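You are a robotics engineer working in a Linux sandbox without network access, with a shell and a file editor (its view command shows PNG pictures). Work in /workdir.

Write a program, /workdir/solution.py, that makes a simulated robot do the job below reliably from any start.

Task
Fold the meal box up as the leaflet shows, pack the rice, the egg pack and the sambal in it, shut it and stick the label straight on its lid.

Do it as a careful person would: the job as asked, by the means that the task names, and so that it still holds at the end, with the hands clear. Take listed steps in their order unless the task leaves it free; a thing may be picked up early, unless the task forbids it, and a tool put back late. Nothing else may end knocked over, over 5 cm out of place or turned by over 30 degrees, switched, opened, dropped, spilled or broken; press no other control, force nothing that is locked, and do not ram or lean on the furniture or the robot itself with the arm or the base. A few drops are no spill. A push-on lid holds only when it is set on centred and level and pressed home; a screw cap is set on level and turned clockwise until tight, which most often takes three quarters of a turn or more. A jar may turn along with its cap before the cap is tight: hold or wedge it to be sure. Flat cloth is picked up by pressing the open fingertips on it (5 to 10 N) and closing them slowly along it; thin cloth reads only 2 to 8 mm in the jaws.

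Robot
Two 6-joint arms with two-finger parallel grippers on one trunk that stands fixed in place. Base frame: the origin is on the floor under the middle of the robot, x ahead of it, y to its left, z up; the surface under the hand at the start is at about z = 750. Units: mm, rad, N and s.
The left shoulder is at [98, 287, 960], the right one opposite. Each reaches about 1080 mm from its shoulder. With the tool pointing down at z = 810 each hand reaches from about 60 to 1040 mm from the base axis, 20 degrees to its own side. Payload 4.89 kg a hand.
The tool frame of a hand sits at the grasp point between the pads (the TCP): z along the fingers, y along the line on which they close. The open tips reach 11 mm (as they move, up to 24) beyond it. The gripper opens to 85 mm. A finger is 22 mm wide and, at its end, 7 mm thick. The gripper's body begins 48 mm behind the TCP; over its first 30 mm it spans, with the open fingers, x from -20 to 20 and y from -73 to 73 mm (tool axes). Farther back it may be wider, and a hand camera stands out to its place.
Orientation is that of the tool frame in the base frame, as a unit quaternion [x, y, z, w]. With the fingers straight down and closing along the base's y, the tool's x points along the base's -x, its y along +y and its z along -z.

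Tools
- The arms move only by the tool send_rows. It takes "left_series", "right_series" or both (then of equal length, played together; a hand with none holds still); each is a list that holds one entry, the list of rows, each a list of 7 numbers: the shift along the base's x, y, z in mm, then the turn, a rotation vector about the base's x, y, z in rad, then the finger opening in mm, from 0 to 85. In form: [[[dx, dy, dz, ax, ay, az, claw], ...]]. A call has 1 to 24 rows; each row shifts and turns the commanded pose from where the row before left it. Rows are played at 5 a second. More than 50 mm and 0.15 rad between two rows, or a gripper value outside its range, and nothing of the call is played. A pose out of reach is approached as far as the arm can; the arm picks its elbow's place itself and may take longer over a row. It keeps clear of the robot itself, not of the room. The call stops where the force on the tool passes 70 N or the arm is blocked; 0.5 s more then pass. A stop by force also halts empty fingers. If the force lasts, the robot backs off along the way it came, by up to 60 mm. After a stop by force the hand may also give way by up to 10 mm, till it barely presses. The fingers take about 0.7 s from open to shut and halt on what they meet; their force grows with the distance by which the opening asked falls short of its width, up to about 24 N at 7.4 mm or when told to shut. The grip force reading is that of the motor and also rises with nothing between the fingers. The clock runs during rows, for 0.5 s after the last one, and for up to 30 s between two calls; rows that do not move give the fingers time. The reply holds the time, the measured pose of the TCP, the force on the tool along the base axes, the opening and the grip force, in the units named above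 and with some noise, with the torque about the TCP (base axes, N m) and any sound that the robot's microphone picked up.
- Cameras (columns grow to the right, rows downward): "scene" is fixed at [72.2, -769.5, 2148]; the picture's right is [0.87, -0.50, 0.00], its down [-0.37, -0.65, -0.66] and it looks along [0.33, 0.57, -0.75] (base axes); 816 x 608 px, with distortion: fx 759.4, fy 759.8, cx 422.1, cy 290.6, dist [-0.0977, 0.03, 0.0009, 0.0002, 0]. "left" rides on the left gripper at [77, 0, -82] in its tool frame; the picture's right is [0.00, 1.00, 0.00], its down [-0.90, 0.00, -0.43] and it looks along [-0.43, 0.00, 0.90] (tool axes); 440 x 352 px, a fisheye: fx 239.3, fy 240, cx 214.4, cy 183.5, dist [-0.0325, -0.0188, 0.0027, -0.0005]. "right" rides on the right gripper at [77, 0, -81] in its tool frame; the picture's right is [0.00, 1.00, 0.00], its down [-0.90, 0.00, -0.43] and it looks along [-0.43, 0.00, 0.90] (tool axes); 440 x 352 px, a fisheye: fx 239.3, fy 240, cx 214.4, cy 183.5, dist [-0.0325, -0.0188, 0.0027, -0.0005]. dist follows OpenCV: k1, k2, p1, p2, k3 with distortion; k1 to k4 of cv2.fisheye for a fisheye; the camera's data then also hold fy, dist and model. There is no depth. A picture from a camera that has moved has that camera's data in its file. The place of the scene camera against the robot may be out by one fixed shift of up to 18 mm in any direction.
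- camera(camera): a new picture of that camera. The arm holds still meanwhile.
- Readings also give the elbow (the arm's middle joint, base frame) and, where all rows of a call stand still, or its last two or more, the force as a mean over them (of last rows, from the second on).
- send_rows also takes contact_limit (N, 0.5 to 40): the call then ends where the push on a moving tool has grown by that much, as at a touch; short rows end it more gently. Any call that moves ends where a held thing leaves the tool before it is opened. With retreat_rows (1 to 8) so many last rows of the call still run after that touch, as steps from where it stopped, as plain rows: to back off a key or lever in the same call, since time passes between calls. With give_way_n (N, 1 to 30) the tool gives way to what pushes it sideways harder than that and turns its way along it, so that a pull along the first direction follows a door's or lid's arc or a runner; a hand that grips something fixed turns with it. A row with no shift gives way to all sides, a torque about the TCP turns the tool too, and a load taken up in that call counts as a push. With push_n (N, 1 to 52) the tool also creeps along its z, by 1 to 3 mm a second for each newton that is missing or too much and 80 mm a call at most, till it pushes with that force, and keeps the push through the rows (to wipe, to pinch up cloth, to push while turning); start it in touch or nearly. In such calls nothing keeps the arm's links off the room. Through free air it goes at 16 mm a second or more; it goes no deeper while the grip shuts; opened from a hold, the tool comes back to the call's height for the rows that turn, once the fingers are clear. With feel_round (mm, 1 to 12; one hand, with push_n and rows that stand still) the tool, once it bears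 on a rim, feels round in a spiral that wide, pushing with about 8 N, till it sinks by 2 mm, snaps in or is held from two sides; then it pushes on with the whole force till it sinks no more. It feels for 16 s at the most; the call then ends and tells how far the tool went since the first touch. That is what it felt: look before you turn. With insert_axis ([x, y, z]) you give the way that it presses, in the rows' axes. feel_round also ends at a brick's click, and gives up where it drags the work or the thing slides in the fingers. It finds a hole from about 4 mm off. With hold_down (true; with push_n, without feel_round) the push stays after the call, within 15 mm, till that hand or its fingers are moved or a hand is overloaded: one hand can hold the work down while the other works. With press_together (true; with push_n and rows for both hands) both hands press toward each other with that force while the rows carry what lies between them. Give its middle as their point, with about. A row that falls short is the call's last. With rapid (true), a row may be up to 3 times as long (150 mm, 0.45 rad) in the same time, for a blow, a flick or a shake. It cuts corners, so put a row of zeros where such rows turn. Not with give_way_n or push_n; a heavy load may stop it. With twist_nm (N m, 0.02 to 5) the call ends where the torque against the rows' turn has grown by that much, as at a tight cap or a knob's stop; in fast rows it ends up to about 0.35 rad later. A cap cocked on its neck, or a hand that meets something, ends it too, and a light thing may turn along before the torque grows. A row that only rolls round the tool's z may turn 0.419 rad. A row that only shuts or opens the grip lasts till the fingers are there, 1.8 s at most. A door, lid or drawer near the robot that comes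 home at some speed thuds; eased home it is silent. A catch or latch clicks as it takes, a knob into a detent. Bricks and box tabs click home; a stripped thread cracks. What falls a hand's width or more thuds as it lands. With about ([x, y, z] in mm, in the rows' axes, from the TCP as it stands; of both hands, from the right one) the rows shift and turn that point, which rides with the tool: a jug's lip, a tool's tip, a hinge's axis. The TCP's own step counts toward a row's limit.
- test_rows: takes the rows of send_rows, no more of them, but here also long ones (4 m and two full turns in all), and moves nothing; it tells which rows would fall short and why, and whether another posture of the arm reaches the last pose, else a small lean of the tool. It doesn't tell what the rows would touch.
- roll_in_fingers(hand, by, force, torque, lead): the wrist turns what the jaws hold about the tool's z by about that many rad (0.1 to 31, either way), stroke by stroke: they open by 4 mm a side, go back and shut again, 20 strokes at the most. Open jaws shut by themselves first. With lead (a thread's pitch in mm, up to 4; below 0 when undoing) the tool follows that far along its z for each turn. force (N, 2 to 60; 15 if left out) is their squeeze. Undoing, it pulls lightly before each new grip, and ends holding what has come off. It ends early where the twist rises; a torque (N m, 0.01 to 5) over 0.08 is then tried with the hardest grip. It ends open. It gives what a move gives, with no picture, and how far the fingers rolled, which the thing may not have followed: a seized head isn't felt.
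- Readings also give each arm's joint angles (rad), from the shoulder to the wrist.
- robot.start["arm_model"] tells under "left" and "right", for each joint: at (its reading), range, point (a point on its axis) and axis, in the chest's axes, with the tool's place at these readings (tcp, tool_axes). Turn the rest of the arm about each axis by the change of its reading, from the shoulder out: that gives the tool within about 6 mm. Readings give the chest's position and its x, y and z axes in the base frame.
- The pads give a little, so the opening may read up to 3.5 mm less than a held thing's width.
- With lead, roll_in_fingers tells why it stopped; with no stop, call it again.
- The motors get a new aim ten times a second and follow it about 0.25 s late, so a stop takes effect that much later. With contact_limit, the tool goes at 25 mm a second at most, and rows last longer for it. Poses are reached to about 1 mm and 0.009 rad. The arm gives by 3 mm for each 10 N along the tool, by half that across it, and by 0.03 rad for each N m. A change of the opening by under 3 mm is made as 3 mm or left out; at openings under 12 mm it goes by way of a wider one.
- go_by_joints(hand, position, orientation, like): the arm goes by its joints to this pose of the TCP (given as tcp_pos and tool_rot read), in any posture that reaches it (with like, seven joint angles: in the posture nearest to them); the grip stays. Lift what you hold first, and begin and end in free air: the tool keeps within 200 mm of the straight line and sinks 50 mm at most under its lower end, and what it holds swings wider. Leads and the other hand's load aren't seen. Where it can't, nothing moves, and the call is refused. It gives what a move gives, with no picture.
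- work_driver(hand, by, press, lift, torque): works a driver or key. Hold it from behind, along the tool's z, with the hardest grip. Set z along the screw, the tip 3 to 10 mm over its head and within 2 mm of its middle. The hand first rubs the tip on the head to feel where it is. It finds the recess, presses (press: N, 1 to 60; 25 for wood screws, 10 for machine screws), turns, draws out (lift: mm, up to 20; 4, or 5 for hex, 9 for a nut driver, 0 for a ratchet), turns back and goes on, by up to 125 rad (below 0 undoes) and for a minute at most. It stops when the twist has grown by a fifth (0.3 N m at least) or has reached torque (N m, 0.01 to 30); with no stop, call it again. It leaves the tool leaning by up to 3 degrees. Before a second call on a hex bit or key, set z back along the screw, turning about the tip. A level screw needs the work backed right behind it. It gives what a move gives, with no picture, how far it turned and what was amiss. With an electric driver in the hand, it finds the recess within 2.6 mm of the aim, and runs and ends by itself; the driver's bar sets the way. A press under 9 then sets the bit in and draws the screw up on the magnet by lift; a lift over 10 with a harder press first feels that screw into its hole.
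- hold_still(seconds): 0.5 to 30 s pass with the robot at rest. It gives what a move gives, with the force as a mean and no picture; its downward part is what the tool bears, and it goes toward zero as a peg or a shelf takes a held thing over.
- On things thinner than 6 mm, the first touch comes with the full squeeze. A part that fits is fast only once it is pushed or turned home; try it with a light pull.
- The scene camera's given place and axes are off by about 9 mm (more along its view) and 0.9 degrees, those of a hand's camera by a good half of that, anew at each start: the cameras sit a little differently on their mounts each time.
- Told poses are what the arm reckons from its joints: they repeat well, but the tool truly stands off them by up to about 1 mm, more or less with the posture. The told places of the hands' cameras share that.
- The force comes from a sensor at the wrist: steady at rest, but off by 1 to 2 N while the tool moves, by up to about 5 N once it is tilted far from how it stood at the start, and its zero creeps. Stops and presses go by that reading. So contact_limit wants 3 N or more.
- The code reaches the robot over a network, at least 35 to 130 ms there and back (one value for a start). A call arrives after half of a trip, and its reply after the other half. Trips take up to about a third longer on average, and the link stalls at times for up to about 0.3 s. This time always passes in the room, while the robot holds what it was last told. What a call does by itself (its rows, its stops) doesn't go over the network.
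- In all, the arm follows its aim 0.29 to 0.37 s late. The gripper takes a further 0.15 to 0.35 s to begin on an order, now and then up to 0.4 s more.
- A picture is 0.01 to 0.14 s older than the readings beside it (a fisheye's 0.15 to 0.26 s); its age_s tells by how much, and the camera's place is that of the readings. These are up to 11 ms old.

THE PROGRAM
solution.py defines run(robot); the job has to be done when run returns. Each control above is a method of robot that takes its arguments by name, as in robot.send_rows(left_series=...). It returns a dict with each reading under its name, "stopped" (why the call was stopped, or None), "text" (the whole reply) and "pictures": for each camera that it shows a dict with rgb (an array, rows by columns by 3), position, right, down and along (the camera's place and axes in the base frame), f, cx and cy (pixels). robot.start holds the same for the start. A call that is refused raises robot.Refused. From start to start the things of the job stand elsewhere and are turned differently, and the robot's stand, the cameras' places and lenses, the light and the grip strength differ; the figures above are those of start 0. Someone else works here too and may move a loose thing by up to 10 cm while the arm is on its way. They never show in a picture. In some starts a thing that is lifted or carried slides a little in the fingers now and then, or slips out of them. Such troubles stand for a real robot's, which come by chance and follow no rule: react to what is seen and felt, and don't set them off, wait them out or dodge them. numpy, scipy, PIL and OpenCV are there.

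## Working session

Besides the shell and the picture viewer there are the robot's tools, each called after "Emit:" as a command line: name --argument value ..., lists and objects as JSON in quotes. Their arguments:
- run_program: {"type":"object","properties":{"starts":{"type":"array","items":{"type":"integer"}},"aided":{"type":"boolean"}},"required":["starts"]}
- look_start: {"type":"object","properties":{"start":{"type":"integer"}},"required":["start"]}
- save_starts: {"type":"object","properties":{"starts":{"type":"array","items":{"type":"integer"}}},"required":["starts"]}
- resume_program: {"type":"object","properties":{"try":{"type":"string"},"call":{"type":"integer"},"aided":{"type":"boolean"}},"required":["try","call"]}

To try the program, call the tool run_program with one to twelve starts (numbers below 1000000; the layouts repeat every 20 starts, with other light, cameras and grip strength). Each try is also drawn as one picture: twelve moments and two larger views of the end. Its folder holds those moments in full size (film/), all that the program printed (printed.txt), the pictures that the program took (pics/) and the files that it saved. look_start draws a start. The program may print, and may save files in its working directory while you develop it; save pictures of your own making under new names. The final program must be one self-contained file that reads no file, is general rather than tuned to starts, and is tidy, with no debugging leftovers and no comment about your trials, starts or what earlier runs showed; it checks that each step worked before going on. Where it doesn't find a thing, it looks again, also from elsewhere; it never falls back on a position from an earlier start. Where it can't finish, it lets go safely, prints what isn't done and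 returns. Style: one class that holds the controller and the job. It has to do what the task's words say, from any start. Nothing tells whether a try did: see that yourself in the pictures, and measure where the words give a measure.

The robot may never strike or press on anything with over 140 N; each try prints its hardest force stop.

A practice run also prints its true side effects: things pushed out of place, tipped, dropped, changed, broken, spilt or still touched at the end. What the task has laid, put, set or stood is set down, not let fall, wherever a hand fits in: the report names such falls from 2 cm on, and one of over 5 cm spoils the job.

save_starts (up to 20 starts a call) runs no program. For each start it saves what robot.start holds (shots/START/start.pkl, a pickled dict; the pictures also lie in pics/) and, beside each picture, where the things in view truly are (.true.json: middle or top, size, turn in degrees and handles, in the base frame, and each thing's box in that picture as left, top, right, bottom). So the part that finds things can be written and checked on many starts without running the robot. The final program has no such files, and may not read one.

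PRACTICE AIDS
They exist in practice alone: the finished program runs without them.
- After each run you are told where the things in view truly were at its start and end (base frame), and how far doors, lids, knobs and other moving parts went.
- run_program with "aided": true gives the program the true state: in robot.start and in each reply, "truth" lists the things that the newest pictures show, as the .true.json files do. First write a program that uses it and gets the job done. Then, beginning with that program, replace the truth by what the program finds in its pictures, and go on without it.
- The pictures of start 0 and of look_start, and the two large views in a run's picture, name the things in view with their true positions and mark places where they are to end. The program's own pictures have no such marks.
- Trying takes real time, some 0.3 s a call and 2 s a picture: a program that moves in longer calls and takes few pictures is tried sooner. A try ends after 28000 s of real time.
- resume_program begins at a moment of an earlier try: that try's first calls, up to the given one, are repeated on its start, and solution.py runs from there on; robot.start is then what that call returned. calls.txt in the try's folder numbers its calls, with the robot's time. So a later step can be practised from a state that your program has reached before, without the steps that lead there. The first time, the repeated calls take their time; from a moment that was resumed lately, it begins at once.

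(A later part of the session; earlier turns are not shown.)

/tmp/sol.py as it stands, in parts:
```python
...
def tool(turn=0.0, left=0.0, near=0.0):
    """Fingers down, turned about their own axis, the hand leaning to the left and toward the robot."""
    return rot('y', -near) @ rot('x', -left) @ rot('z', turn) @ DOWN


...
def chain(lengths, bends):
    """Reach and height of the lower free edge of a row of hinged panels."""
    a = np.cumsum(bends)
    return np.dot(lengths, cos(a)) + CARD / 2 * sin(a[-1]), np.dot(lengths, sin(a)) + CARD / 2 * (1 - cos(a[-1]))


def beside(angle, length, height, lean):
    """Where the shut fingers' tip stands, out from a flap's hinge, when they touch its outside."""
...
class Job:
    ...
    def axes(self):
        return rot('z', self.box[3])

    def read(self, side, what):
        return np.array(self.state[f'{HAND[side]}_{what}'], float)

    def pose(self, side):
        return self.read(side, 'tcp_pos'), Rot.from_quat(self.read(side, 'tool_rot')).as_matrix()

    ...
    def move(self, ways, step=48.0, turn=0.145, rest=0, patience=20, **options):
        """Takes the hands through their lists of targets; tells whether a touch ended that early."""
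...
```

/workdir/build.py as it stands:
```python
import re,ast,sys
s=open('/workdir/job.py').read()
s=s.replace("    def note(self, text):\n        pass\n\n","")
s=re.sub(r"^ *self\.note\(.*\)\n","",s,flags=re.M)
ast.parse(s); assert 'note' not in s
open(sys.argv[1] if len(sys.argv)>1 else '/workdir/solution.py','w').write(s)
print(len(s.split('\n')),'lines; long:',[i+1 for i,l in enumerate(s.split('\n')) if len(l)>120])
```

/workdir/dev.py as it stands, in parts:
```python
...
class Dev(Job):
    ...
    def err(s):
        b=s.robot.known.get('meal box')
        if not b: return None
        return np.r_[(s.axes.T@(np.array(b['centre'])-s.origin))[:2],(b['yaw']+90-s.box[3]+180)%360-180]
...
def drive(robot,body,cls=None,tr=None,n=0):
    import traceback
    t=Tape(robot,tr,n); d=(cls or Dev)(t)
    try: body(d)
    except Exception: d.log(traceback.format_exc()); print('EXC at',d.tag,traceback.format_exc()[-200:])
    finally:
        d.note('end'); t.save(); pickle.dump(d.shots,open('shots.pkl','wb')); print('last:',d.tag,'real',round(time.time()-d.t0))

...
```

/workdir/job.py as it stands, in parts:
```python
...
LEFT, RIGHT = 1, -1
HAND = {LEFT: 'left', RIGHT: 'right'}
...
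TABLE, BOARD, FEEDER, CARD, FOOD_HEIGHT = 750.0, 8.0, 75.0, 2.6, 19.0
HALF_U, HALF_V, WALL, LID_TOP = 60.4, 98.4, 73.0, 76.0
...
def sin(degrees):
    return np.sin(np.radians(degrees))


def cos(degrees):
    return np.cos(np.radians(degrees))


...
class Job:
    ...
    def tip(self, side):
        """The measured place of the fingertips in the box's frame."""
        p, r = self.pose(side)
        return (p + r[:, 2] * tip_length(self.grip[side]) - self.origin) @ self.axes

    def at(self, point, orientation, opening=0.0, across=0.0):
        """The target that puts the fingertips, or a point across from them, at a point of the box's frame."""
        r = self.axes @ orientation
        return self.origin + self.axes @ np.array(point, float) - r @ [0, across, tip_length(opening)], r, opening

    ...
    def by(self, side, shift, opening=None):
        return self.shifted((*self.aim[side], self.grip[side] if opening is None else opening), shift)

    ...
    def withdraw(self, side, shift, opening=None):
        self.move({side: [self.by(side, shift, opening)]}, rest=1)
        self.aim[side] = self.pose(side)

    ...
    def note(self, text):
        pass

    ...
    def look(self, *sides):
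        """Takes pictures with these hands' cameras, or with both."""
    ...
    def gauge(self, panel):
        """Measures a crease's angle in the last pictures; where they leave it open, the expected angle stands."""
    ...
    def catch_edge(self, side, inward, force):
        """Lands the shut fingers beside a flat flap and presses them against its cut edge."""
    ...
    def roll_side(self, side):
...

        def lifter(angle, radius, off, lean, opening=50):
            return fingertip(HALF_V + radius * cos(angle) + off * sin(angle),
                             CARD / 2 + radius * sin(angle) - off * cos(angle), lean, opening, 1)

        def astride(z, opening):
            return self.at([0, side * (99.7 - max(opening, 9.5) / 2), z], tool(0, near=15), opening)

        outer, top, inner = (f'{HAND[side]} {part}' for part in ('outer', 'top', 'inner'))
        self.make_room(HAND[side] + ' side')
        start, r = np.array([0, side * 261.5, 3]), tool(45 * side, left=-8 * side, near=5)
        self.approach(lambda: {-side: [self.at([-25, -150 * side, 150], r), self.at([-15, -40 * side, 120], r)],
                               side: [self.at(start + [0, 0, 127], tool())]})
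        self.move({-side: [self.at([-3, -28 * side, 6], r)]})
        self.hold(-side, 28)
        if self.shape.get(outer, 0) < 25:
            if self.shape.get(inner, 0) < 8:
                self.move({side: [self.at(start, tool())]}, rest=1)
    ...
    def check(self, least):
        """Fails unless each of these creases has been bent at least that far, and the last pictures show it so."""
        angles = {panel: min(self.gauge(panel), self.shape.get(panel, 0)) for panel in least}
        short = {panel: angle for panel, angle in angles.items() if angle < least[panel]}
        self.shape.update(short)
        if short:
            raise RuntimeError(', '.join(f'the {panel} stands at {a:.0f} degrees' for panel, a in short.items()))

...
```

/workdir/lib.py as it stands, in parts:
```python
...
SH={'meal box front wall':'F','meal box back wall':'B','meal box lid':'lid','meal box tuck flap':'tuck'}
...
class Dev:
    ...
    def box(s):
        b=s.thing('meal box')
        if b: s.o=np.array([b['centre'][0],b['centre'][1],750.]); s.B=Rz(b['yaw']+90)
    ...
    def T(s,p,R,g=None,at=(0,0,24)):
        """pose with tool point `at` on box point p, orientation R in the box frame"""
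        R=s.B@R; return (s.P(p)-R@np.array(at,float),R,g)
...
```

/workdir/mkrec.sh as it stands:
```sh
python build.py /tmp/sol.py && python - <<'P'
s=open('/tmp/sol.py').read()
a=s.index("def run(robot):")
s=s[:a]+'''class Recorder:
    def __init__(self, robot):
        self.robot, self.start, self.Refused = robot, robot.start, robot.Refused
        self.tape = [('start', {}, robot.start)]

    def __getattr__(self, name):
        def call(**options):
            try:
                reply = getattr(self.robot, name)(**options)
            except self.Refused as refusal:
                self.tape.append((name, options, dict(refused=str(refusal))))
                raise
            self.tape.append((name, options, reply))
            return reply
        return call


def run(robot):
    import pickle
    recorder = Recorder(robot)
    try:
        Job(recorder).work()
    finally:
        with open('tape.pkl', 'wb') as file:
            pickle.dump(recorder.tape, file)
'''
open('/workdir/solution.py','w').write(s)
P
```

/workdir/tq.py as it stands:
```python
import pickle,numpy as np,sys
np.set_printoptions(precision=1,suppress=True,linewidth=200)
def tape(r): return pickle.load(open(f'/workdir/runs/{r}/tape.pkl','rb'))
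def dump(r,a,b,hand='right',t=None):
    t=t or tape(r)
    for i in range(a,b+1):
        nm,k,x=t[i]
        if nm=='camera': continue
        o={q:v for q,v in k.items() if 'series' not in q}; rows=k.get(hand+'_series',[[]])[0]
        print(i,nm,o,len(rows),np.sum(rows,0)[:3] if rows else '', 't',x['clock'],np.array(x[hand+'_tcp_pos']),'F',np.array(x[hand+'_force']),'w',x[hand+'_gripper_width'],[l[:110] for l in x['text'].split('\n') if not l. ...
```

```bash
cd /workdir; for r in runs/07[1236]_*; do grep -h -A1 "side lift" $r/log.txt | tr '\n' ' ' | grep -oE "side lift #[0-9]+ t=[0-9]+[^|]*\|[lr] \[[^]]*\] F\[[^]]*\]|G[LR]in=[-0-9]+" | sed 's/side lift #[0-9]* t=[0-9]*//' | tr '\n' ' ' | cut -c1-200; echo " ${r#runs/}"; done
```

```text
 |l [1.4 215.4 63.5] F[-3 6 7] GLin=20  |l [-2.3 29.6 4.] F[-4 3 26] GRin=18 
 071_start200
 |l [-0.6 213. 64.3] F[-2 6 8] GLin=22  |r [0.6 -216.1 64.1] F[0 -5 6] GRin=20 
 071_start201
 |l [-0.9 215.7 64.1] F[-1 5 6] GLin=20  |r [0.1 -215.9 63.1] F[-1 -7 8] GRin=20 
 071_start202
 |l [-1.1 213.3 64.5] F[-1 5 7] GLin=20  |r [0.7 -215.5 64.2] F[1 -6 5] GRin=20 
 071_start203
 |l [-1.9 214. 63.4] F[-1 5 7] GLin=20  |r [0.3 -215.7 63.5] F[0 -5 6] GRin=20 
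 071_start206
 |l [-0.1 213.5 64.] F[0 6 7] GLin=20  |r [-0.2 -215.4 61.9] F[0 -3 1] GRin=20 
 071_start207
 |l [-0. 214.5 64.] F[1 5 7] GLin=20 
 071_start209
 |l [0.5 215.2 63.6] F[0 5 6] GLin=20  |r [0.1 -215.4 63.6] F[1 -6 7] GRin=22 
 071_start210
 |l [0.8 215. 63.9] F[-1 6 8] GLin=20  |r [-0.6 -215.3 64.3] F[1 -6 7] GRin=20 
 071_start211
 |l [0.2 214.7 64.3] F[0 6 7] GLin=20  |l [-1.8 27.7 4.3] F[-4 3 28] GRin=20 
 071_start213
 |l [-0.4 214.1 63.6] F[0 6 8] GLin=20 
 071_start216
 |l [0.2 215.2 64.] F[0 6 6] GLin=20  |r [0.6 -215.3 63.9] F[1 -5 6] GRin=22 
 071_start219
 072_start303
 072_start304
 072_start305
 |l [-1.7 215.4 63.8] F[0 5 6] GLin=20  |r [-0.1 -215.4 63.7] F[0 -6 7] GRin=20 
 072_start308
 072_start309
 072_start311
 072_start312
 072_start314
 |l [-0.3 214.9 63.7] F[-2 5 8] GLin=20  |r [0.1 -216.2 63.6] F[0 -5 6] GRin=20 
 072_start315
 072_start316
 |l [-0.9 214.7 63.4] F[-1 6 7] GLin=22  |l [1.6 29.2 3.3] F[-5 4 29] GRin=12 
 072_start317
 072_start318
 073_start400
 073_start401
 073_start402
 |l [-1.4 216.3 63.5] F[0 6 7] GLin=20  |r [0.5 -216. 63.9] F[0 -5 6] GRin=20 
 073_start403
 |l [0.7 215.8 63.8] F[-1 5 7] GLin=20  |r [0.4 -215.1 63.7] F[-1 -6 7] GRin=20 
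 073_start404
 073_start406
 |l [2.2 216.5 63.3] F[-2 6 7] GLin=22  |r [1.3 -213.5 62.] F[0 -3 2] GRin=22 
 073_start407
 073_start410
 |l [-1.5 214.3 63.6] F[-1 6 6] GLin=20  |r [-0.2 -215.4 63.7] F[-1 -6 6] GRin=22 
 073_start413
 |l [-1.4 216.1 63.3] F[-1 5 5] GLin=20  |r [1.3 -216.1 63.7] F[1 -5 6] GRin=20 
 073_start415
 073_start417
 073_start419
 |l [0.7 215.7 63.9] F[-1 5 7] GLin=20  |r [0.9 -214.4 63.7] F[-1 -6 6] GRin=22 
 076_start503
 |l [0.5 214. 64.] F[0 5 7] GLin=20  |r [2.1 -214.6 64.4] F[1 -5 6] GRin=20 
 076_start505
 |l [-3.3 214.9 63.4] F[-2 7 8] GLin=20  |r [0.8 -215. 61.1] F[1 -4 4] GRin=22 
 076_start507
 |l [-0.8 214.9 63.7] F[-1 6 7] GLin=20  |r [0.1 -216.1 63.4] F[-2 -6 6] GRin=20 
 076_start508
 |l [0. 215.5 63.2] F[1 4 6] GLin=20  |l [-4. 28.7 3.4] F[-4 3 27] GRin=20 
 076_start509
 |l [0. 216.1 63.6] F[-1 5 7] GLin=20  |r [0.3 -214.9 63.7] F[0 -6 8] GRin=22 
 076_start511
 |l [1.6 214.6 64.2] F[-3 5 7] GLin=20  |r [-0.5 -215.6 63.9] F[-1 -6 6] GRin=20 
 076_start512
 |l [0.3 214.5 63.9] F[0 6 7] GLin=20  |r [0.2 -215.9 63.6] F[1 -5 6] GRin=20 
 076_start513
 |l [-0.3 215.7 63.8] F[-1 6 7] GLin=20  |r [-1. -217.3 64.] F[0 -4 7] GRin=18 
 076_start514
 |l [-0.9 215. 64.] F[-2 6 7] GLin=20  |l [-2.2 27.3 4.] F[-4 4 28] GRin=18 
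 076_start515
 |l [0.3 214.9 63.5] F[0 5 6] GLin=20  |r [-0.5 -214.2 63.9] F[-1 -5 7] GRin=22 
 076_start516
 |l [-1.8 215. 63.3] F[0 6 6] GLin=22  |r [0.4 -215.9 63.6] F[2 -4 6] GRin=20 
 076_start518grep: runs/072_start303/log.txt: No such file or directory
grep: runs/072_start304/log.txt: No such file or directory
grep: runs/072_start305/log.txt: No such file or directory
grep: runs/072_start309/log.txt: No such file or directory
grep: runs/072_start311/log.txt: No such file or directory
grep: runs/072_start312/log.txt: No such file or directory
grep: runs/072_start314/log.txt: No such file or directory
grep: runs/072_start316/log.txt: No such file or directory
grep: runs/072_start318/log.txt: No such file or directory
grep: runs/073_start400/log.txt: No such file or directory
grep: runs/073_start401/log.txt: No such file or directory
grep: runs/073_start402/log.txt: No such file or directory
grep: runs/073_start406/log.txt: No such file or directory
grep: runs/073_start410/log.txt: No such file or directory
grep: runs/073_start417/log.txt: No such file or directory
grep: runs/073_start419/log.txt: No such file or directory
```

```bash
cd /workdir; for r in 072_start317 071_start200 071_start207 076_start515 076_start513; do echo == $r; grep -h -A2 "side lift" runs/$r/log.txt | tail -3 | cut -c1-220; n=$(grep -h "side lift" runs/$r/log.txt | tail -1 | grep -oE "#[0-9]+" | head -1 | tr -d '#'); python -c "
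from tq import *
dump('$r',$n-13,$n+1)" | cut -c1-200; done
```

```text
== 072_start317
side lift #364 t=572 |l [1.6 29.2 3.3] F[-5 4 29] w0 |r [1. -217.2 63.] F[0 -5 6] w0 | 
rolled over #368 t=578 GRin=12/nan |r [-0.2 -153.6 19.] F[1 -1 0] w50 | 
raised #369 t=582 |l [2.3 29.3 3.4] F[-3 5 29] w0 |r [0.3 -75.8 46.] F[0 -1 2] w48 | 
351 send_rows {'push_n': 28, 'insert_axis': [0.0, 0.0, -1.0], 'hold_down': True} 0  t 552.5 [ 490.4 -248.8  904.4] F [-0.1  0.4 -0.5] w 0.0 []
354 send_rows {} 4 [   4.    -2.4 -127. ] t 554.3 [ 494.1 -250.9  777.2] F [-0.2  0.3 -0.1] w 0.0 []
355 send_rows {'contact_limit': 3} 11 [ 0.   0.  -7.5] t 556.5 [ 494.3 -251.3  773.5] F [-0.3 -0.3  2. ] w 0.0 ['stopped in row 8 (right hand): the force on the tool changed by as much as was asked; t
356 send_rows {'push_n': 4, 'insert_axis': [0.0, 0.0, -0.9999999999999999]} 5 [0. 0. 0.] t 558.2 [ 494.3 -251.3  773.4] F [ 0.5 -0.3  4.7] w 0.0 []
357 send_rows {} 4 [0.2 2.2 0. ] t 559.7 [ 494.7 -249.2  773.4] F [-0.1 -1.   2.7] w 0.0 []
358 send_rows {} 4 [0.2 2.  0. ] t 561.2 [ 494.4 -246.6  773.5] F [-1.4 -0.8  2.1] w 0.0 []
359 send_rows {} 4 [0.2 2.1 0. ] t 562.7 [ 494.9 -245.5  773.4] F [-2.6 -2.9  2.8] w 0.0 []
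360 send_rows {} 4 [0.1 1.7 0. ] t 564.2 [ 495.  -245.   773.4] F [-1.  -6.7  2.8] w 0.0 []
361 send_rows {} 3 [0.1 1.2 0. ] t 565.5 [ 495.2 -244.7  773.6] F [-2.7 -9.1  3.3] w 0.0 []
362 send_rows {} 3 [0.1 0.8 0. ] t 566.7 [ 495.3 -244.6  773.7] F [-2.9 -9.9  3.3] w 0.0 []
363 send_rows {} 3 [0.1 0.7 0. ] t 568.0 [ 495.1 -244.   773.4] F [ -2.8 -13.4   3.6] w 0.0 []
364 send_rows {} 15 [ 2.7 35.  62.9] t 571.7 [ 499.  -207.1  837. ] F [-0.3 -4.5  6.4] w 0.0 []
365 send_rows {} 2 [ -3.3 -41.9 -10. ] t 572.8 [ 495.1 -247.4  825.5] F [-0.8  0.3  0.4] w 0.0 []
== 071_start200
side lift #284 t=451 |l [-2.3 29.6 4.] F[-4 3 26] w0 |r [-0.4 -216. 63.9] F[1 -6 6] w0 | 
rolled over #288 t=458 GRin=18/nan |r [0.7 -153.3 19.5] F[-1 -4 1] w50 | 
raised #289 t=463 |r [1.2 -76. 46.3] F[0 -1 2] w48 | 
272 send_rows {} 4 [   0.3   -0.7 -127. ] t 429.8 [ 448.  -232.1  778.1] F [0.2 0.  0.7] w 0.0 []
273 send_rows {'contact_limit': 3} 11 [ 0.   0.  -7.5] t 432.3 [ 447.5 -231.9  774.1] F [-0.1  0.2  0.7] w 0.0 ['stopped in row 10 (right hand): the force on the tool changed by as much as was asked; 
274 send_rows {'push_n': 4, 'insert_axis': [0.0, 0.0, -1.0]} 5 [0. 0. 0.] t 434.1 [ 448.3 -232.4  774.1] F [1.5 0.  3.3] w 0.0 []
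275 send_rows {} 4 [0.6 2.2 0. ] t 435.6 [ 448.2 -230.4  773.8] F [-0.9 -0.7  3.4] w 0.0 []
276 send_rows {} 4 [0.5 2.  0. ] t 437.2 [ 449.1 -228.4  773.9] F [-0.9 -1.5  2.7] w 0.0 []
277 send_rows {} 4 [0.5 1.9 0. ] t 438.8 [ 450.4 -226.1  774. ] F [-0.5 -1.6  1.9] w 0.0 []
278 send_rows {} 4 [0.5 1.9 0. ] t 440.4 [ 450.5 -225.2  773.8] F [-0.6 -6.   2.1] w 0.0 []
279 send_rows {} 3 [0.3 1.3 0. ] t 441.7 [ 450.5 -224.9  773.8] F [-1.  -7.5  2.2] w 0.0 []
280 send_rows {} 3 [0.3 1.1 0. ] t 443.1 [ 450.5 -224.4  774. ] F [ -2.9 -10.8   2.7] w 0.0 []
281 send_rows {} 3 [0.1 0.5 0. ] t 444.4 [ 450.5 -224.3  774. ] F [ -2.9 -11.8   2.8] w 0.0 []
282 send_rows {} 3 [0.1 0.4 0. ] t 445.8 [ 450.5 -224.3  774. ] F [ -3.  -11.7   2.7] w 0.0 []
283 send_rows {} 3 [0.1 0.4 0. ] t 447.2 [ 450.6 -223.9  774. ] F [ -2.3 -14.1   3.3] w 0.0 []
284 send_rows {} 15 [ 9.1 33.9 62.9] t 451.0 [ 460.3 -187.9  837.9] F [-0.3 -5.7  6.3] w 0.0 []
285 send_rows {} 2 [-10.9 -40.6 -10. ] t 452.1 [ 449.5 -227.   826. ] F [0.  1.  0.2] w 0.0 []
== 071_start207
side lift #330 t=524 |r [-0.2 -215.4 61.9] F[0 -3 1] w0 | 
rolled over #334 t=531 GRin=20/nan |r [0.8 -153.6 19.8] F[1 -1 1] w50 | 
raised #335 t=536 |r [0.2 -76.3 46.5] F[2 -1 2] w48 | 
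317 send_rows {} 4 [   0.4   -1.  -127. ] t 502.0 [ 463.  -311.7  777.2] F [ 1.8 -1.2  0.5] w 0.0 []
318 send_rows {'contact_limit': 3} 11 [ 0.   0.  -7.5] t 504.2 [ 463.5 -312.2  773.9] F [ 0.8 -0.8  0.4] w 0.0 ['stopped in row 8 (right hand): the force on the tool changed by as much as was asked; t
319 send_rows {'push_n': 4, 'insert_axis': [0.0, 0.0, -1.0]} 5 [0. 0. 0.] t 505.9 [ 463.2 -312.1  773.6] F [ 0.4 -1.2  4.4] w 0.0 []
320 send_rows {} 4 [0.4 2.2 0. ] t 507.5 [ 463.9 -310.   773.8] F [ 2.2 -2.4  3.1] w 0.0 []
321 send_rows {} 4 [0.3 2.  0. ] t 509.1 [ 463.9 -308.2  773.9] F [ 1.1 -2.9  2.9] w 0.0 []
322 send_rows {} 4 [0.3 1.9 0. ] t 510.7 [ 464.6 -305.7  773.7] F [ 1.6 -2.5  2.8] w 0.0 []
323 send_rows {} 4 [0.3 2.  0. ] t 512.3 [ 464.6 -304.9  773.8] F [ 0.5 -5.7  3.1] w 0.0 []
324 send_rows {} 4 [0.3 1.5 0. ] t 513.9 [ 464.7 -304.5  773.9] F [ 0.2 -9.6  3.1] w 0.0 []
325 send_rows {} 3 [0.2 0.9 0. ] t 515.2 [ 464.6 -304.3  773.8] F [  0.  -10.3   3.1] w 0.0 []
326 send_rows {} 3 [0.1 0.8 0. ] t 516.6 [ 464.7 -303.9  773.8] F [ -0.7 -12.8   3.5] w 0.0 []
327 send_rows {} 3 [0.1 0.5 0. ] t 518.0 [ 464.7 -303.8  773.8] F [ -1.  -13.6   3.8] w 0.0 []
328 send_rows {} 3 [0.1 0.3 0. ] t 519.4 [ 464.7 -303.8  773.6] F [ -0.9 -13.7   3.6] w 0.0 []
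329 send_rows {} 3 [0.1 0.3 0. ] t 520.8 [ 464.8 -303.4  773.6] F [ -1.7 -16.5   3.7] w 0.0 []
330 send_rows {} 15 [ 5.9 34.6 62.9] t 524.5 [ 471.7 -266.   835.9] F [-0.7 -2.6  1.1] w 0.0 []
331 send_rows {} 2 [ -7.  -41.4 -10. ] t 525.7 [ 464.7 -306.2  825.4] F [ 2.  -0.6 -0.7] w 0.0 []
== 076_start515
side lift #293 t=461 |l [-2.2 27.3 4.] F[-4 4 28] w0 |r [-0.2 -217.3 63.6] F[0 -6 6] w0 | 
rolled over #297 t=468 GRin=18/nan |r [1.1 -153.5 19.4] F[-1 -2 3] w50 | 
raised #298 t=473 |r [1.9 -76.8 46.1] F[1 -2 2] w48 | 
281 send_rows {} 4 [   1.     0.4 -127. ] t 439.8 [ 534.1 -221.8  778.1] F [0.  0.1 0. ] w 0.0 []
282 send_rows {'contact_limit': 3} 11 [ 0.   0.  -7.5] t 442.3 [ 534.1 -221.6  773.7] F [-0.4 -0.4  0.1] w 0.0 ['stopped in row 9 (right hand): the force on the tool changed by as much as was asked; t
283 send_rows {'push_n': 4, 'insert_axis': [0.0, 0.0, -1.0]} 5 [0. 0. 0.] t 444.0 [ 534.3 -221.4  773.5] F [-2.3 -1.7  4.6] w 0.0 []
284 send_rows {} 4 [-0.  2.  0.] t 445.6 [ 534.6 -220.5  773.6] F [-1.1 -2.5  3.8] w 0.0 []
285 send_rows {} 4 [-0.   1.9  0. ] t 447.1 [ 535.  -218.6  773.6] F [-1.3 -1.9  3.7] w 0.0 []
286 send_rows {} 4 [-0.   1.9  0. ] t 448.6 [ 534.8 -217.2  773.5] F [ 0.3 -2.1  3.5] w 0.0 []
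287 send_rows {} 4 [-0.   1.9  0. ] t 450.3 [ 534.9 -215.5  773.7] F [ 0.1 -4.2  3.5] w 0.0 []
288 send_rows {} 4 [-0.   1.6  0. ] t 451.8 [ 534.9 -215.   773.8] F [ 1.4 -7.8  3.5] w 0.0 []
289 send_rows {} 3 [-0.   1.1  0. ] t 453.2 [ 535.1 -214.8  773.9] F [ -1.1 -10.2   4.1] w 0.0 []
290 send_rows {} 3 [-0.   0.7  0. ] t 454.5 [ 535.2 -214.4  773.9] F [  0.4 -12.8   3.9] w 0.0 []
291 send_rows {} 3 [-0.   0.3  0. ] t 455.9 [ 535.2 -214.4  773.9] F [  0.4 -12.5   3.9] w 0.0 []
292 send_rows {} 3 [-0.   0.4  0. ] t 457.2 [ 535.2 -214.3  773.9] F [  0.5 -13.5   3.8] w 0.0 []
293 send_rows {} 15 [-0.1 35.1 62.9] t 461.0 [ 535.1 -176.7  837.6] F [ 0.4 -5.6  5.8] w 0.0 []
294 send_rows {} 2 [  0.1 -42.  -10. ] t 462.1 [ 533.9 -216.3  824.9] F [-0.1  0.7 -0.3] w 0.0 []
== 076_start513
side lift #315 t=492 |r [0.2 -215.9 63.6] F[1 -5 6] w0 | 
rolled over #319 t=499 GRin=20/nan |r [1.9 -153.4 19.5] F[1 -1 1] w50 | 
raised #320 t=504 |r [1.7 -75.5 45.5] F[-1 0 1] w48 | 
303 send_rows {} 4 [  -0.9    0.1 -127. ] t 471.4 [ 495.1 -222.6  776.9] F [ 0.1  0.9 -0.9] w 0.0 []
304 send_rows {'contact_limit': 3} 11 [ 0.   0.  -7.5] t 473.5 [ 494.7 -222.6  774.4] F [ 0.1  0.4 -0.3] w 0.0 ['stopped in row 8 (right hand): the force on the tool changed by as much as was asked; t
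305 send_rows {'push_n': 4, 'insert_axis': [0.0, 0.0, -0.9999999999999999]} 5 [0. 0. 0.] t 475.3 [ 494.9 -222.8  774.2] F [-2.2  1.8  4.1] w 0.0 []
306 send_rows {} 4 [0.2 2.3 0. ] t 476.8 [ 495.6 -221.7  774.1] F [-1.4 -1.7  3.9] w 0.0 []
307 send_rows {} 4 [0.1 1.8 0. ] t 478.3 [ 495.5 -218.9  774. ] F [-0.2 -1.6  3.3] w 0.0 []
308 send_rows {} 4 [0.1 1.9 0. ] t 479.9 [ 495.6 -217.5  774. ] F [ 0.4 -1.3  3.1] w 0.0 []
309 send_rows {} 4 [0.1 1.9 0. ] t 481.4 [ 495.9 -215.5  774.1] F [-0.5 -3.8  4. ] w 0.0 []
310 send_rows {} 4 [0.1 1.5 0. ] t 482.9 [ 496.  -215.1  774.1] F [-0.9 -6.2  4.1] w 0.0 []
311 send_rows {} 3 [0.1 1.2 0. ] t 484.2 [ 496.  -214.6  774. ] F [-2.6 -9.   4.8] w 0.0 []
312 send_rows {} 3 [0.1 0.7 0. ] t 485.6 [ 496.  -214.5  774. ] F [-2.7 -9.8  4.7] w 0.0 []
313 send_rows {} 3 [0.  0.6 0. ] t 486.9 [ 496.3 -214.1  774. ] F [ -3.8 -11.7   5.2] w 0.0 []
314 send_rows {} 3 [0.  0.3 0. ] t 488.3 [ 496.5 -214.   774.3] F [ -2.1 -13.4   4.9] w 0.0 []
315 send_rows {} 15 [ 2.6 35.  62.9] t 492.0 [ 499.6 -176.9  837.6] F [ 0.3 -4.8  5.7] w 0.0 []
316 send_rows {} 2 [ -3.2 -41.9 -10. ] t 493.1 [ 494.6 -217.4  825.7] F [-0.3  0.9 -1. ] w 0.0 []
```

```bash
cd /workdir; cat > r1.py <<'P'
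from dev import *
side=RIGHT
def fingertip(d,s, z, lean, opening, finger):
    r = tool(0, left=lean * side, near=np.interp(lean, [10, 35], [4, 0]))
    return d.at(np.array([0, side * s, z]) + 3.3 * r[:, 2], r, opening, across=finger * side * (opening / 2 + 3.5))
def pusher(d,slope, lead=0.0):
    s, z = np.add(chain([WALL, 6.9], [0, slope / 5]), beside(slope, 69.3, 69.3 * sin(slope) - 22, 22))
    return d.at([0, side * (HALF_V + s - lead), max(z, 5)], tool(0, left=22 * side))
def roller(d,slope, lean, opening):
    return fingertip(d,175 + 51 * cos(slope) + 7 * sin(slope), 7 + 51 * sin(slope) - 7 * cos(slope), lean, opening, -1)
def lifter(d,angle, radius, off, lean, opening=50):
    return fingertip(d,HALF_V + radius * cos(angle) + off * sin(angle), CARD / 2 + radius * sin(angle) - off * cos(angle), lean, opening, 1)
def say(d,t):
    k=d.robot.truth; b=k.get('meal box')
    print(t,d.tip(side),d.axes.T@d.read(side,'force'),{SH[n]:x['now'] for n,x in k.items() if n in SH and SH[n] in('Rin','Rtop','Rout')},d.err())
def init(d):
    d.box=np.array([516.,21.,TABLE,-6]); d.grip={s:0 for s in HAND}
P
cat > solution.py <<'P'
import sys; sys.path.insert(0,'/workdir')
from r1 import *
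def body(d):
    init(d); t=pusher(d,20,-12); print('expected',t[0],d.pose(side)[0])
    d.box[:2]+=(d.pose(side)[0]-t[0])[:2]
    for a in (20,24,28,33,38,44,50):
        d.move({side:[pusher(d,a)]},step=14); say(d,a)
    for p in ((62, 22, 24), (72, 22, 24), (85, 25, 24),(100, 29, 30), (115, 35, 38), (130, 40, 46)):
        d.move({side:[roller(d,*p)]},step=14); say(d,p)
def run(robot): drive(robot,body)
P
```

```text
(no output)
```

Emit:
resume_program --try "077_start608" --call 315 --aided true

```text
start 608: the program ran to its end; ended at 514 s after 13 calls; force stops 0; side effects: meal is still touched; meal right inner is still touched; picture: runs/080_start608/film.png
truly, at the start (base frame, mm): meal box middle [515.0, 74.0, 751.0], turned -90.0 degrees; rice middle [590.0, 389.0, 768.0], turned -111.0 degrees; meal box inside top [519.0, 74.0, 753.0], turned -90.0 degrees; egg pack middle [669.0, 359.0, 768.0], turned -111.0 degrees; sambal middle [744.0, 330.0, 767.0], turned -111.0 degrees; label middle [596.0, -317.0, 825.0], turned -68.0 degrees; label feeder middle [630.0, -303.0, 787.0], turned -68.0 degrees; meal box right back ear middle [610.0, -48.0, 751.0], turned to 0.0 degrees (shut 90.0, open 0.0); meal box right lid wing middle [706.0, -41.0, 751.0], turned to 0.0 degrees (shut 90.0, open 0.0); meal box right inner wall middle [514.0, -140.0, 751.0], turned to 0.0 degrees (shut 90.0, open 0.0); meal box right wall top middle [514.0, -101.0, 751.0], turned to 0.0 degrees (shut 90.0, open 0.0); meal box right outer wall middle [514.0, -61.0, 751.0], turned to -0.0 degrees (shut 90.0, open 0.0); meal box lid middle [707.0, 73.0, 751.0], turned to -0.0 degrees (shut 90.0, open 0.0); meal box back wall middle [612.0,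 74.0, 751.0], turned to -0.0 degrees (shut 90.0, open 0.0); meal box tuck flap middle [799.0, 73.0, 751.0], turned to -0.0 degrees (shut 90.0, open 0.0); meal box right front ear middle [418.0, -47.0, 751.0], turned to -0.0 degrees (shut 90.0, open 0.0)
truly, at the end (base frame, mm): meal box middle [517.0, 24.0, 751.0], turned -96.0 degrees; meal box inside top [521.0, 23.0, 753.0], turned -96.0 degrees; label middle [596.0, -317.0, 825.0], turned -68.0 degrees; meal box right inner wall middle [497.0, -175.0, 786.0], turned to 44.1 degrees (shut 90.0, open 0.0); meal box right wall top middle [500.0, -150.0, 756.0], turned to 5.3 degrees (shut 90.0, open 0.0); meal box left inner wall middle [527.0, 114.0, 788.0], turned to 86.0 degrees (shut 90.0, open 0.0); meal box front wall middle [456.0, 30.0, 788.0], turned to 88.1 degrees (shut 90.0, open 0.0); meal box right outer wall middle [504.0, -111.0, 754.0], turned to 3.5 degrees (shut 90.0, open 0.0); meal box left outer wall middle [527.0, 122.0, 788.0], turned to 89.6 degrees (shut 90.0, open 0.0); meal box left front ear middle [493.0, 122.0, 788.0], turned to 89.5 degrees (shut 90.0, open 0.0); meal box back wall middle [579.0, 17.0, 788.0], turned to 88.2 degrees (shut 90.0, open 0.0); meal box left back ear middle [561.0, 115.0, 788.0], turned to 89.5 degrees (shut 90.0, open 0.0); meal box left wall top middle [527.0, 118.0, 824.0], turned to 93.5 degrees (shut 90.0, open 0.0); meal box right back ear middle [542.0, -76.0, 788.0], turned to 85.5 degrees (shut 90.0, open 0.0); meal box right front ear middle [473.0, -69.0, 788.0], turned to 86.4 degrees (shut 90.0, open 0.0); meal box right lid wing middle [563.0, -96.0, 883.0], turned to -0.0 degrees (shut 90.0, open 0.0)
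truly, parts that move: meal box right back ear turns from 90 (shut) to 0 (open) degrees: 0 at the start, 0 to 85.6 on the way, 85.5 at the end; meal box right lid wing turns from 90 (shut) to 0 (open) degrees: 0 at the start, 0 to 0 on the way, -0 at the end; meal box right inner wall turns from 90 (shut) to 0 (open) degrees: 0 at the start, 0 to 62.6 on the way, 44.1 at the end; meal box right wall top turns from 90 (shut) to 0 (open) degrees: 0 at the start, -1.2 to 10.5 on the way, 5.3 at the end; meal box right outer wall turns from 90 (shut) to 0 (open) degrees: -0 at the start, -0.1 to 5.7 on the way, 3.5 at the end; meal box lid turns from 90 (shut) to 0 (open) degrees: -0 at the start, -0 to 6.8 on the way, 6.8 at the end; meal box back wall turns from 90 (shut) to 0 (open) degrees: -0 at the start, -0 to 88.2 on the way, 88.2 at the end; meal box tuck flap turns from 90 (shut) to 0 (open) degrees: -0 at the start, -0 to -0 on the way, -0 at the end
expected [ 487.9 -246.3  777.3] [ 489.3 -246.3  777.7]
20 [   1.  -253.2    6.2] [  0.8 -16.1   3.8] {'Rin': 12.7, 'Rtop': -0.4, 'Rout': 0.0} [-0.6  1.9  0. ]
24 [   1.1 -252.4    8.2] [  0.3 -19.8   4.9] {'Rin': 14.3, 'Rtop': -0.4, 'Rout': -0.0} [-0.6  1.9  0. ]
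28 [   1.3 -250.8   13.5] [ -0.2 -18.9   5.8] {'Rin': 18.4, 'Rtop': -0.1, 'Rout': -0.0} [-0.6  1.9  0. ]
33 [   1.  -248.5   19.1] [  0.3 -22.1   8.5] {'Rin': 23.1, 'Rtop': 0.1, 'Rout': -0.0} [-0.6  1.9  0. ]
38 [   1.2 -245.1   25.9] [ -1.5 -22.3  11.1] {'Rin': 28.8, 'Rtop': 0.4, 'Rout': -0.0} [-0.7  2.9  0. ]
44 [   1.2 -240.7   31.9] [ -1.  -22.1  13.2] {'Rin': 34.5, 'Rtop': 0.8, 'Rout': -0.1} [-0.7  2.9  0. ]
50 [   1.1 -235.3   38.9] [ -2.3 -23.3  18.8] {'Rin': 41.5, 'Rtop': 0.8, 'Rout': -0.1} [-0.7  2.9  0. ]
(62, 22, 24) [   1.1 -219.6   41.1] [ 1.8 -4.2  2.8] {'Rin': 42.6, 'Rtop': 6.7, 'Rout': -0.0} [-0.7  2.9  0. ]
(72, 22, 24) [   0.7 -212.3   45.7] [ 0.9 -4.   2.9] {'Rin': 45.2, 'Rtop': 10.1, 'Rout': -0.0} [-0.7  2.9  0. ]
(85, 25, 24) [   0.8 -200.9   48.5] [ 0.3 -4.2  3.7] {'Rin': 51.8, 'Rtop': 10.5, 'Rout': -0.0} [-0.7  2.9  0. ]
(100, 29, 30) [   0.6 -188.7   48.1] [-1.9 -3.4  4.5] {'Rin': 62.6, 'Rtop': 7.6, 'Rout': -0.0} [-0.7  2.9  0. ]
(115, 35, 38) [  -0.1 -177.6   40.6] [-0.7 -1.   0.8] {'Rin': 42.2, 'Rtop': 5.1, 'Rout': 5.7} [-0.7  2.9  0. ]
(130, 40, 46) [  -0.5 -166.9   31. ] [-0.7 -1.6  1.1] {'Rin': 44.0, 'Rtop': 5.3, 'Rout': 3.5} [-0.7  2.9  0. ]
last: end real 30
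```

```bash
cd /workdir; grep -n hold runs/077_start607/calls.txt | tr '\n' ' '; sed -n 1025,1050p job.py; cat > solution.py <<'P'
import sys; sys.path.insert(0,'/workdir')
from r1 import *
def body(d):
    init(d); t=pusher(d,20,-12)
    d.box[:2]+=(d.pose(side)[0]-t[0])[:2]
    for k in range(3):
        d.move({side:[pusher(d,20,-12)]}); say(d,'start')
        d.move({side:[pusher(d,a) for a in (20,28,38,50)]},step=14); say(d,50)
        if np.linalg.norm(d.read(side,'force'))<14: break
        d.move({side:[pusher(d,a) for a in (57,64)]},step=14); say(d,64)
        d.withdraw(side,[0,48*side,-5]); say(d,'back')
    d.move({side:[roller(d,*p) for p in ((62, 22, 24), (72, 22, 24), (85, 25, 24),(100, 29, 30), (115, 35, 38), (130, 40, 46))]+[lifter(d,0, 86, -3.5, 40), lifter(d,0, 82, -1.9, 40), lifter(d,0, 78.5, -1.9, 40)]},step=14); say(d,'rolled')
def run(robot): drive(robot,body)
P
```

```text
87:87 134.1 s hold_still 141:141 211.1 s hold_still 161:161 242.6 s hold_still 168:168 257.7 s hold_still 198:198 304.2 s hold_still 205:205 320.3 s hold_still 275:275 431.7 s hold_still 324:324 509.4 s hold_still 406:406 635.9 s hold_still 423:423 667.0 s hold_still 446:446 699.0 s hold_still         self.make_room(HAND[side] + ' side')
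        start, r = np.array([0, side * 261.5, 3]), tool(45 * side, left=-8 * side, near=5)
        self.approach(lambda: {-side: [self.at([-25, -150 * side, 150], r), self.at([-15, -40 * side, 120], r)],
                               side: [self.at(start + [0, 0, 127], tool())]})
        self.move({-side: [self.at([-3, -28 * side, 6], r)]})
        self.hold(-side, 28)
        if self.shape.get(outer, 0) < 25:
            if self.shape.get(inner, 0) < 8:
                self.move({side: [self.at(start, tool())]}, rest=1)
                self.catch_edge(side, [0, -side, 0], 15)
                self.move({side: [self.by(side, [0, -side * 77 * (1 - cos(a)), 75 * sin(a)])
                                  for a in (2, *range(5, 58, 4))]})
                self.note('side lift')
                self.withdraw(side, [0, 42 * side, -10])
                self.look(side)
                self.shape[inner] = 20
                self.check({inner: 8})
            self.move({side: [pusher(20, -12)]})
            self.move({side: [pusher(a) for a in (20, 28, 38, 50)]
                       + [roller(*p) for p in ((62, 22, 24), (72, 22, 24), (85, 25, 24),
                                               (100, 29, 30), (115, 35, 38), (130, 40, 46))]
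                       + [lifter(0, 86, -3.5, 40), lifter(0, 82, -1.9, 40), lifter(0, 78.5, -1.9, 40)]}, step=14)
            self.note('rolled over')
            self.clicks = 0
            way = [lifter(*p) for p in ((3, 78, -1, 40), (7, 77.5, 0.5, 42), (12, 76.5, 2.5, 45),
                                        (20, 74, 4.6, 48), (32, 71, 4.6, 50))]
```

Emit:
resume_program --try "077_start608" --call 315 --aided true

```text
start 608: the program ran to its end; ended at 510 s after 7 calls; force stops 0; side effects: meal is still touched; meal right inner is still touched; picture: runs/081_start608/film.png
truly, at the start (base frame, mm): meal box middle [515.0, 74.0, 751.0], turned -90.0 degrees; rice middle [590.0, 389.0, 768.0], turned -111.0 degrees; meal box inside top [519.0, 74.0, 753.0], turned -90.0 degrees; egg pack middle [669.0, 359.0, 768.0], turned -111.0 degrees; sambal middle [744.0, 330.0, 767.0], turned -111.0 degrees; label middle [596.0, -317.0, 825.0], turned -68.0 degrees; label feeder middle [630.0, -303.0, 787.0], turned -68.0 degrees; meal box right back ear middle [610.0, -48.0, 751.0], turned to 0.0 degrees (shut 90.0, open 0.0); meal box right lid wing middle [706.0, -41.0, 751.0], turned to 0.0 degrees (shut 90.0, open 0.0); meal box right inner wall middle [514.0, -140.0, 751.0], turned to 0.0 degrees (shut 90.0, open 0.0); meal box right wall top middle [514.0, -101.0, 751.0], turned to 0.0 degrees (shut 90.0, open 0.0); meal box right outer wall middle [514.0, -61.0, 751.0], turned to -0.0 degrees (shut 90.0, open 0.0); meal box lid middle [707.0, 73.0, 751.0], turned to -0.0 degrees (shut 90.0, open 0.0); meal box back wall middle [612.0, 74.0, 751.0], turned to -0.0 degrees (shut 90.0, open 0.0); meal box tuck flap middle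 [799.0, 73.0, 751.0], turned to -0.0 degrees (shut 90.0, open 0.0); meal box right front ear middle [418.0, -47.0, 751.0], turned to -0.0 degrees (shut 90.0, open 0.0)
truly, at the end (base frame, mm): meal box middle [517.0, 24.0, 751.0], turned -96.0 degrees; meal box inside top [521.0, 24.0, 753.0], turned -96.0 degrees; label middle [596.0, -317.0, 825.0], turned -68.0 degrees; meal box right inner wall middle [503.0, -122.0, 778.0], turned to 133.9 degrees (shut 90.0, open 0.0); meal box right wall top middle [500.0, -149.0, 758.0], turned to 9.3 degrees (shut 90.0, open 0.0); meal box right outer wall middle [504.0, -110.0, 754.0], turned to 4.4 degrees (shut 90.0, open 0.0); meal box front wall middle [456.0, 30.0, 788.0], turned to 88.1 degrees (shut 90.0, open 0.0); meal box left inner wall middle [527.0, 115.0, 788.0], turned to 85.9 degrees (shut 90.0, open 0.0); meal box left outer wall middle [527.0, 122.0, 788.0], turned to 89.6 degrees (shut 90.0, open 0.0); meal box left front ear middle [493.0, 122.0, 788.0], turned to 89.5 degrees (shut 90.0, open 0.0); meal box back wall middle [579.0, 18.0, 788.0], turned to 88.2 degrees (shut 90.0, open 0.0); meal box left back ear middle [561.0, 115.0, 788.0], turned to 89.5 degrees (shut 90.0, open 0.0); meal box right back ear middle [542.0, -76.0, 788.0], turned to 85.5 degrees (shut 90.0, open 0.0); meal box right front ear middle [473.0, -68.0, 788.0], turned to 86.3 degrees (shut 90.0, open 0.0); meal box left wall top middle [527.0, 119.0, 824.0], turned to 93.5 degrees (shut 90.0, open 0.0); meal box right lid wing middle [563.0, -95.0, 883.0], turned to -0.0 degrees (shut 90.0, open 0.0)
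truly, parts that move: meal box right back ear turns from 90 (shut) to 0 (open) degrees: 0 at the start, 0 to 85.6 on the way, 85.5 at the end; meal box right lid wing turns from 90 (shut) to 0 (open) degrees: 0 at the start, 0 to 0 on the way, -0 at the end; meal box right inner wall turns from 90 (shut) to 0 (open) degrees: 0 at the start, 0 to 133.9 on the way, 133.9 at the end; meal box right wall top turns from 90 (shut) to 0 (open) degrees: 0 at the start, -1.2 to 9.3 on the way, 9.3 at the end; meal box right outer wall turns from 90 (shut) to 0 (open) degrees: -0 at the start, -0.1 to 4.4 on the way, 4.4 at the end; meal box lid turns from 90 (shut) to 0 (open) degrees: -0 at the start, -0 to 6.8 on the way, 6.7 at the end; meal box back wall turns from 90 (shut) to 0 (open) degrees: -0 at the start, -0 to 88.2 on the way, 88.2 at the end; meal box tuck flap turns from 90 (shut) to 0 (open) degrees: -0 at the start, -0 to -0 on the way, -0 at the end
start [   0.2 -260.3    4.7] [-0.  -0.6  0.7] {'Rin': 12.7, 'Rtop': -1.2, 'Rout': 0.1} [-1.4 -0.2  0. ]
50 [   0.8 -235.4   38.3] [ -2.5 -20.5  16.2] {'Rin': 41.1, 'Rtop': 1.0, 'Rout': -0.1} [-0.7  2.9  0. ]
64 [   0.8 -220.6   50.8] [ -4.1 -17.5  24.2] {'Rin': 57.5, 'Rtop': 0.2, 'Rout': -0.1} [-0.7  2.9  0. ]
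back [  -0.3 -263.1   37.1] [-0.2 -0.   0.8] {'Rin': 25.7, 'Rtop': 1.0} [-0.7  2.9  0. ]
start [   0.  -259.8    4.8] [-0.1 -0.7  0.4] {'Rin': 25.7, 'Rtop': 1.0, 'Rout': 0.2} [-0.7  2.9  0. ]
50 [   0.  -229.2   32.5] [ 0.3 -1.9  0.1] {'Rin': 38.0, 'Rtop': 5.1, 'Rout': 3.0} [-0.7  2.9  0. ]
rolled [   0.7 -153.    19.3] [-0.9 -2.5  1.5] {'Rin': 133.9, 'Rtop': 9.3, 'Rout': 4.4} [-0.7  2.9  0. ]
last: end real 20
```

```bash
cd /workdir; python - <<'P'
s=open('job.py').read()
old=s[s.index("            if self.shape.get(inner, 0) < 8:\n"):s.index("            self.note('rolled over')")]
new='''            if self.shape.get(inner, 0) < 8 or self.gauge(inner) < 8:
                self.move({side: [self.at(start, tool())]}, rest=1)
                self.catch_edge(side, [0, -side, 0], 15)
                self.move({side: [self.by(side, [0, -side * 77 * (1 - cos(a)), 75 * sin(a)])
                                  for a in (2, *range(5, 58, 4))]})
                self.note('side lift')
                self.withdraw(side, [0, 42 * side, -10])
                self.look(side)
                self.shape.update({outer: 0, top: 0, inner: 20})
                self.check({inner: 8})
            if not slide_under():
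                self.move({side: [pusher(57), pusher(64)]}, step=14)
                self.withdraw(side, [0, 48 * side, -5])
                slide_under()
            self.move({side: [roller(*p) for p in ((62, 22, 24), (72, 22, 24), (85, 25, 24),
                                                   (100, 29, 30), (115, 35, 38), (130, 40, 46))]
                       + [lifter(0, 86, -3.5, 40), lifter(0, 82, -1.9, 40), lifter(0, 78.5, -1.9, 40)]}, step=14)
'''
s=s.replace(old,new)
old2="        outer, top, inner = (f'{HAND[side]} {part}' for part in ('outer', 'top', 'inner'))\n"
new2='''        def slide_under():
            """Tells whether the finger gets under the flap's end; a low end meets it with its cut edge instead."""
            self.move({side: [pusher(20, -12)]})
            self.move({side: [pusher(a) for a in (20, 28, 38, 50)]}, step=14)
            self.note('under')
            return np.linalg.norm(self.read(side, 'force')) < 13

'''+old2
assert s.count(old2)==1
s=s.replace(old2,new2)
open('job.py','w').write(s)
P
diff job_076.py job.py; cp job.py job_082.py; sh mkrec.sh; python -c "import ast;ast.parse(open('/workdir/solution.py').read())"
```

```text
1023a1024,1030
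>         def slide_under():
>             """Tells whether the finger gets under the flap's end; a low end meets it with its cut edge instead."""
>             self.move({side: [pusher(20, -12)]})
>             self.move({side: [pusher(a) for a in (20, 28, 38, 50)]}, step=14)
>             self.note('under')
>             return np.linalg.norm(self.read(side, 'force')) < 13
> 
1032c1039
<             if self.shape.get(inner, 0) < 8:
---
>             if self.shape.get(inner, 0) < 8 or self.gauge(inner) < 8:
1040c1047
<                 self.shape[inner] = 20
---
>                 self.shape.update({outer: 0, top: 0, inner: 20})
1042,1045c1049,1054
<             self.move({side: [pusher(20, -12)]})
<             self.move({side: [pusher(a) for a in (20, 28, 38, 50)]
<                        + [roller(*p) for p in ((62, 22, 24), (72, 22, 24), (85, 25, 24),
<                                                (100, 29, 30), (115, 35, 38), (130, 40, 46))]
---
>             if not slide_under():
>                 self.move({side: [pusher(57), pusher(64)]}, step=14)
>                 self.withdraw(side, [0, 48 * side, -5])
>                 slide_under()
>             self.move({side: [roller(*p) for p in ((62, 22, 24), (72, 22, 24), (85, 25, 24),
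>                                                    (100, 29, 30), (115, 35, 38), (130, 40, 46))]
1423 lines; long: []
```

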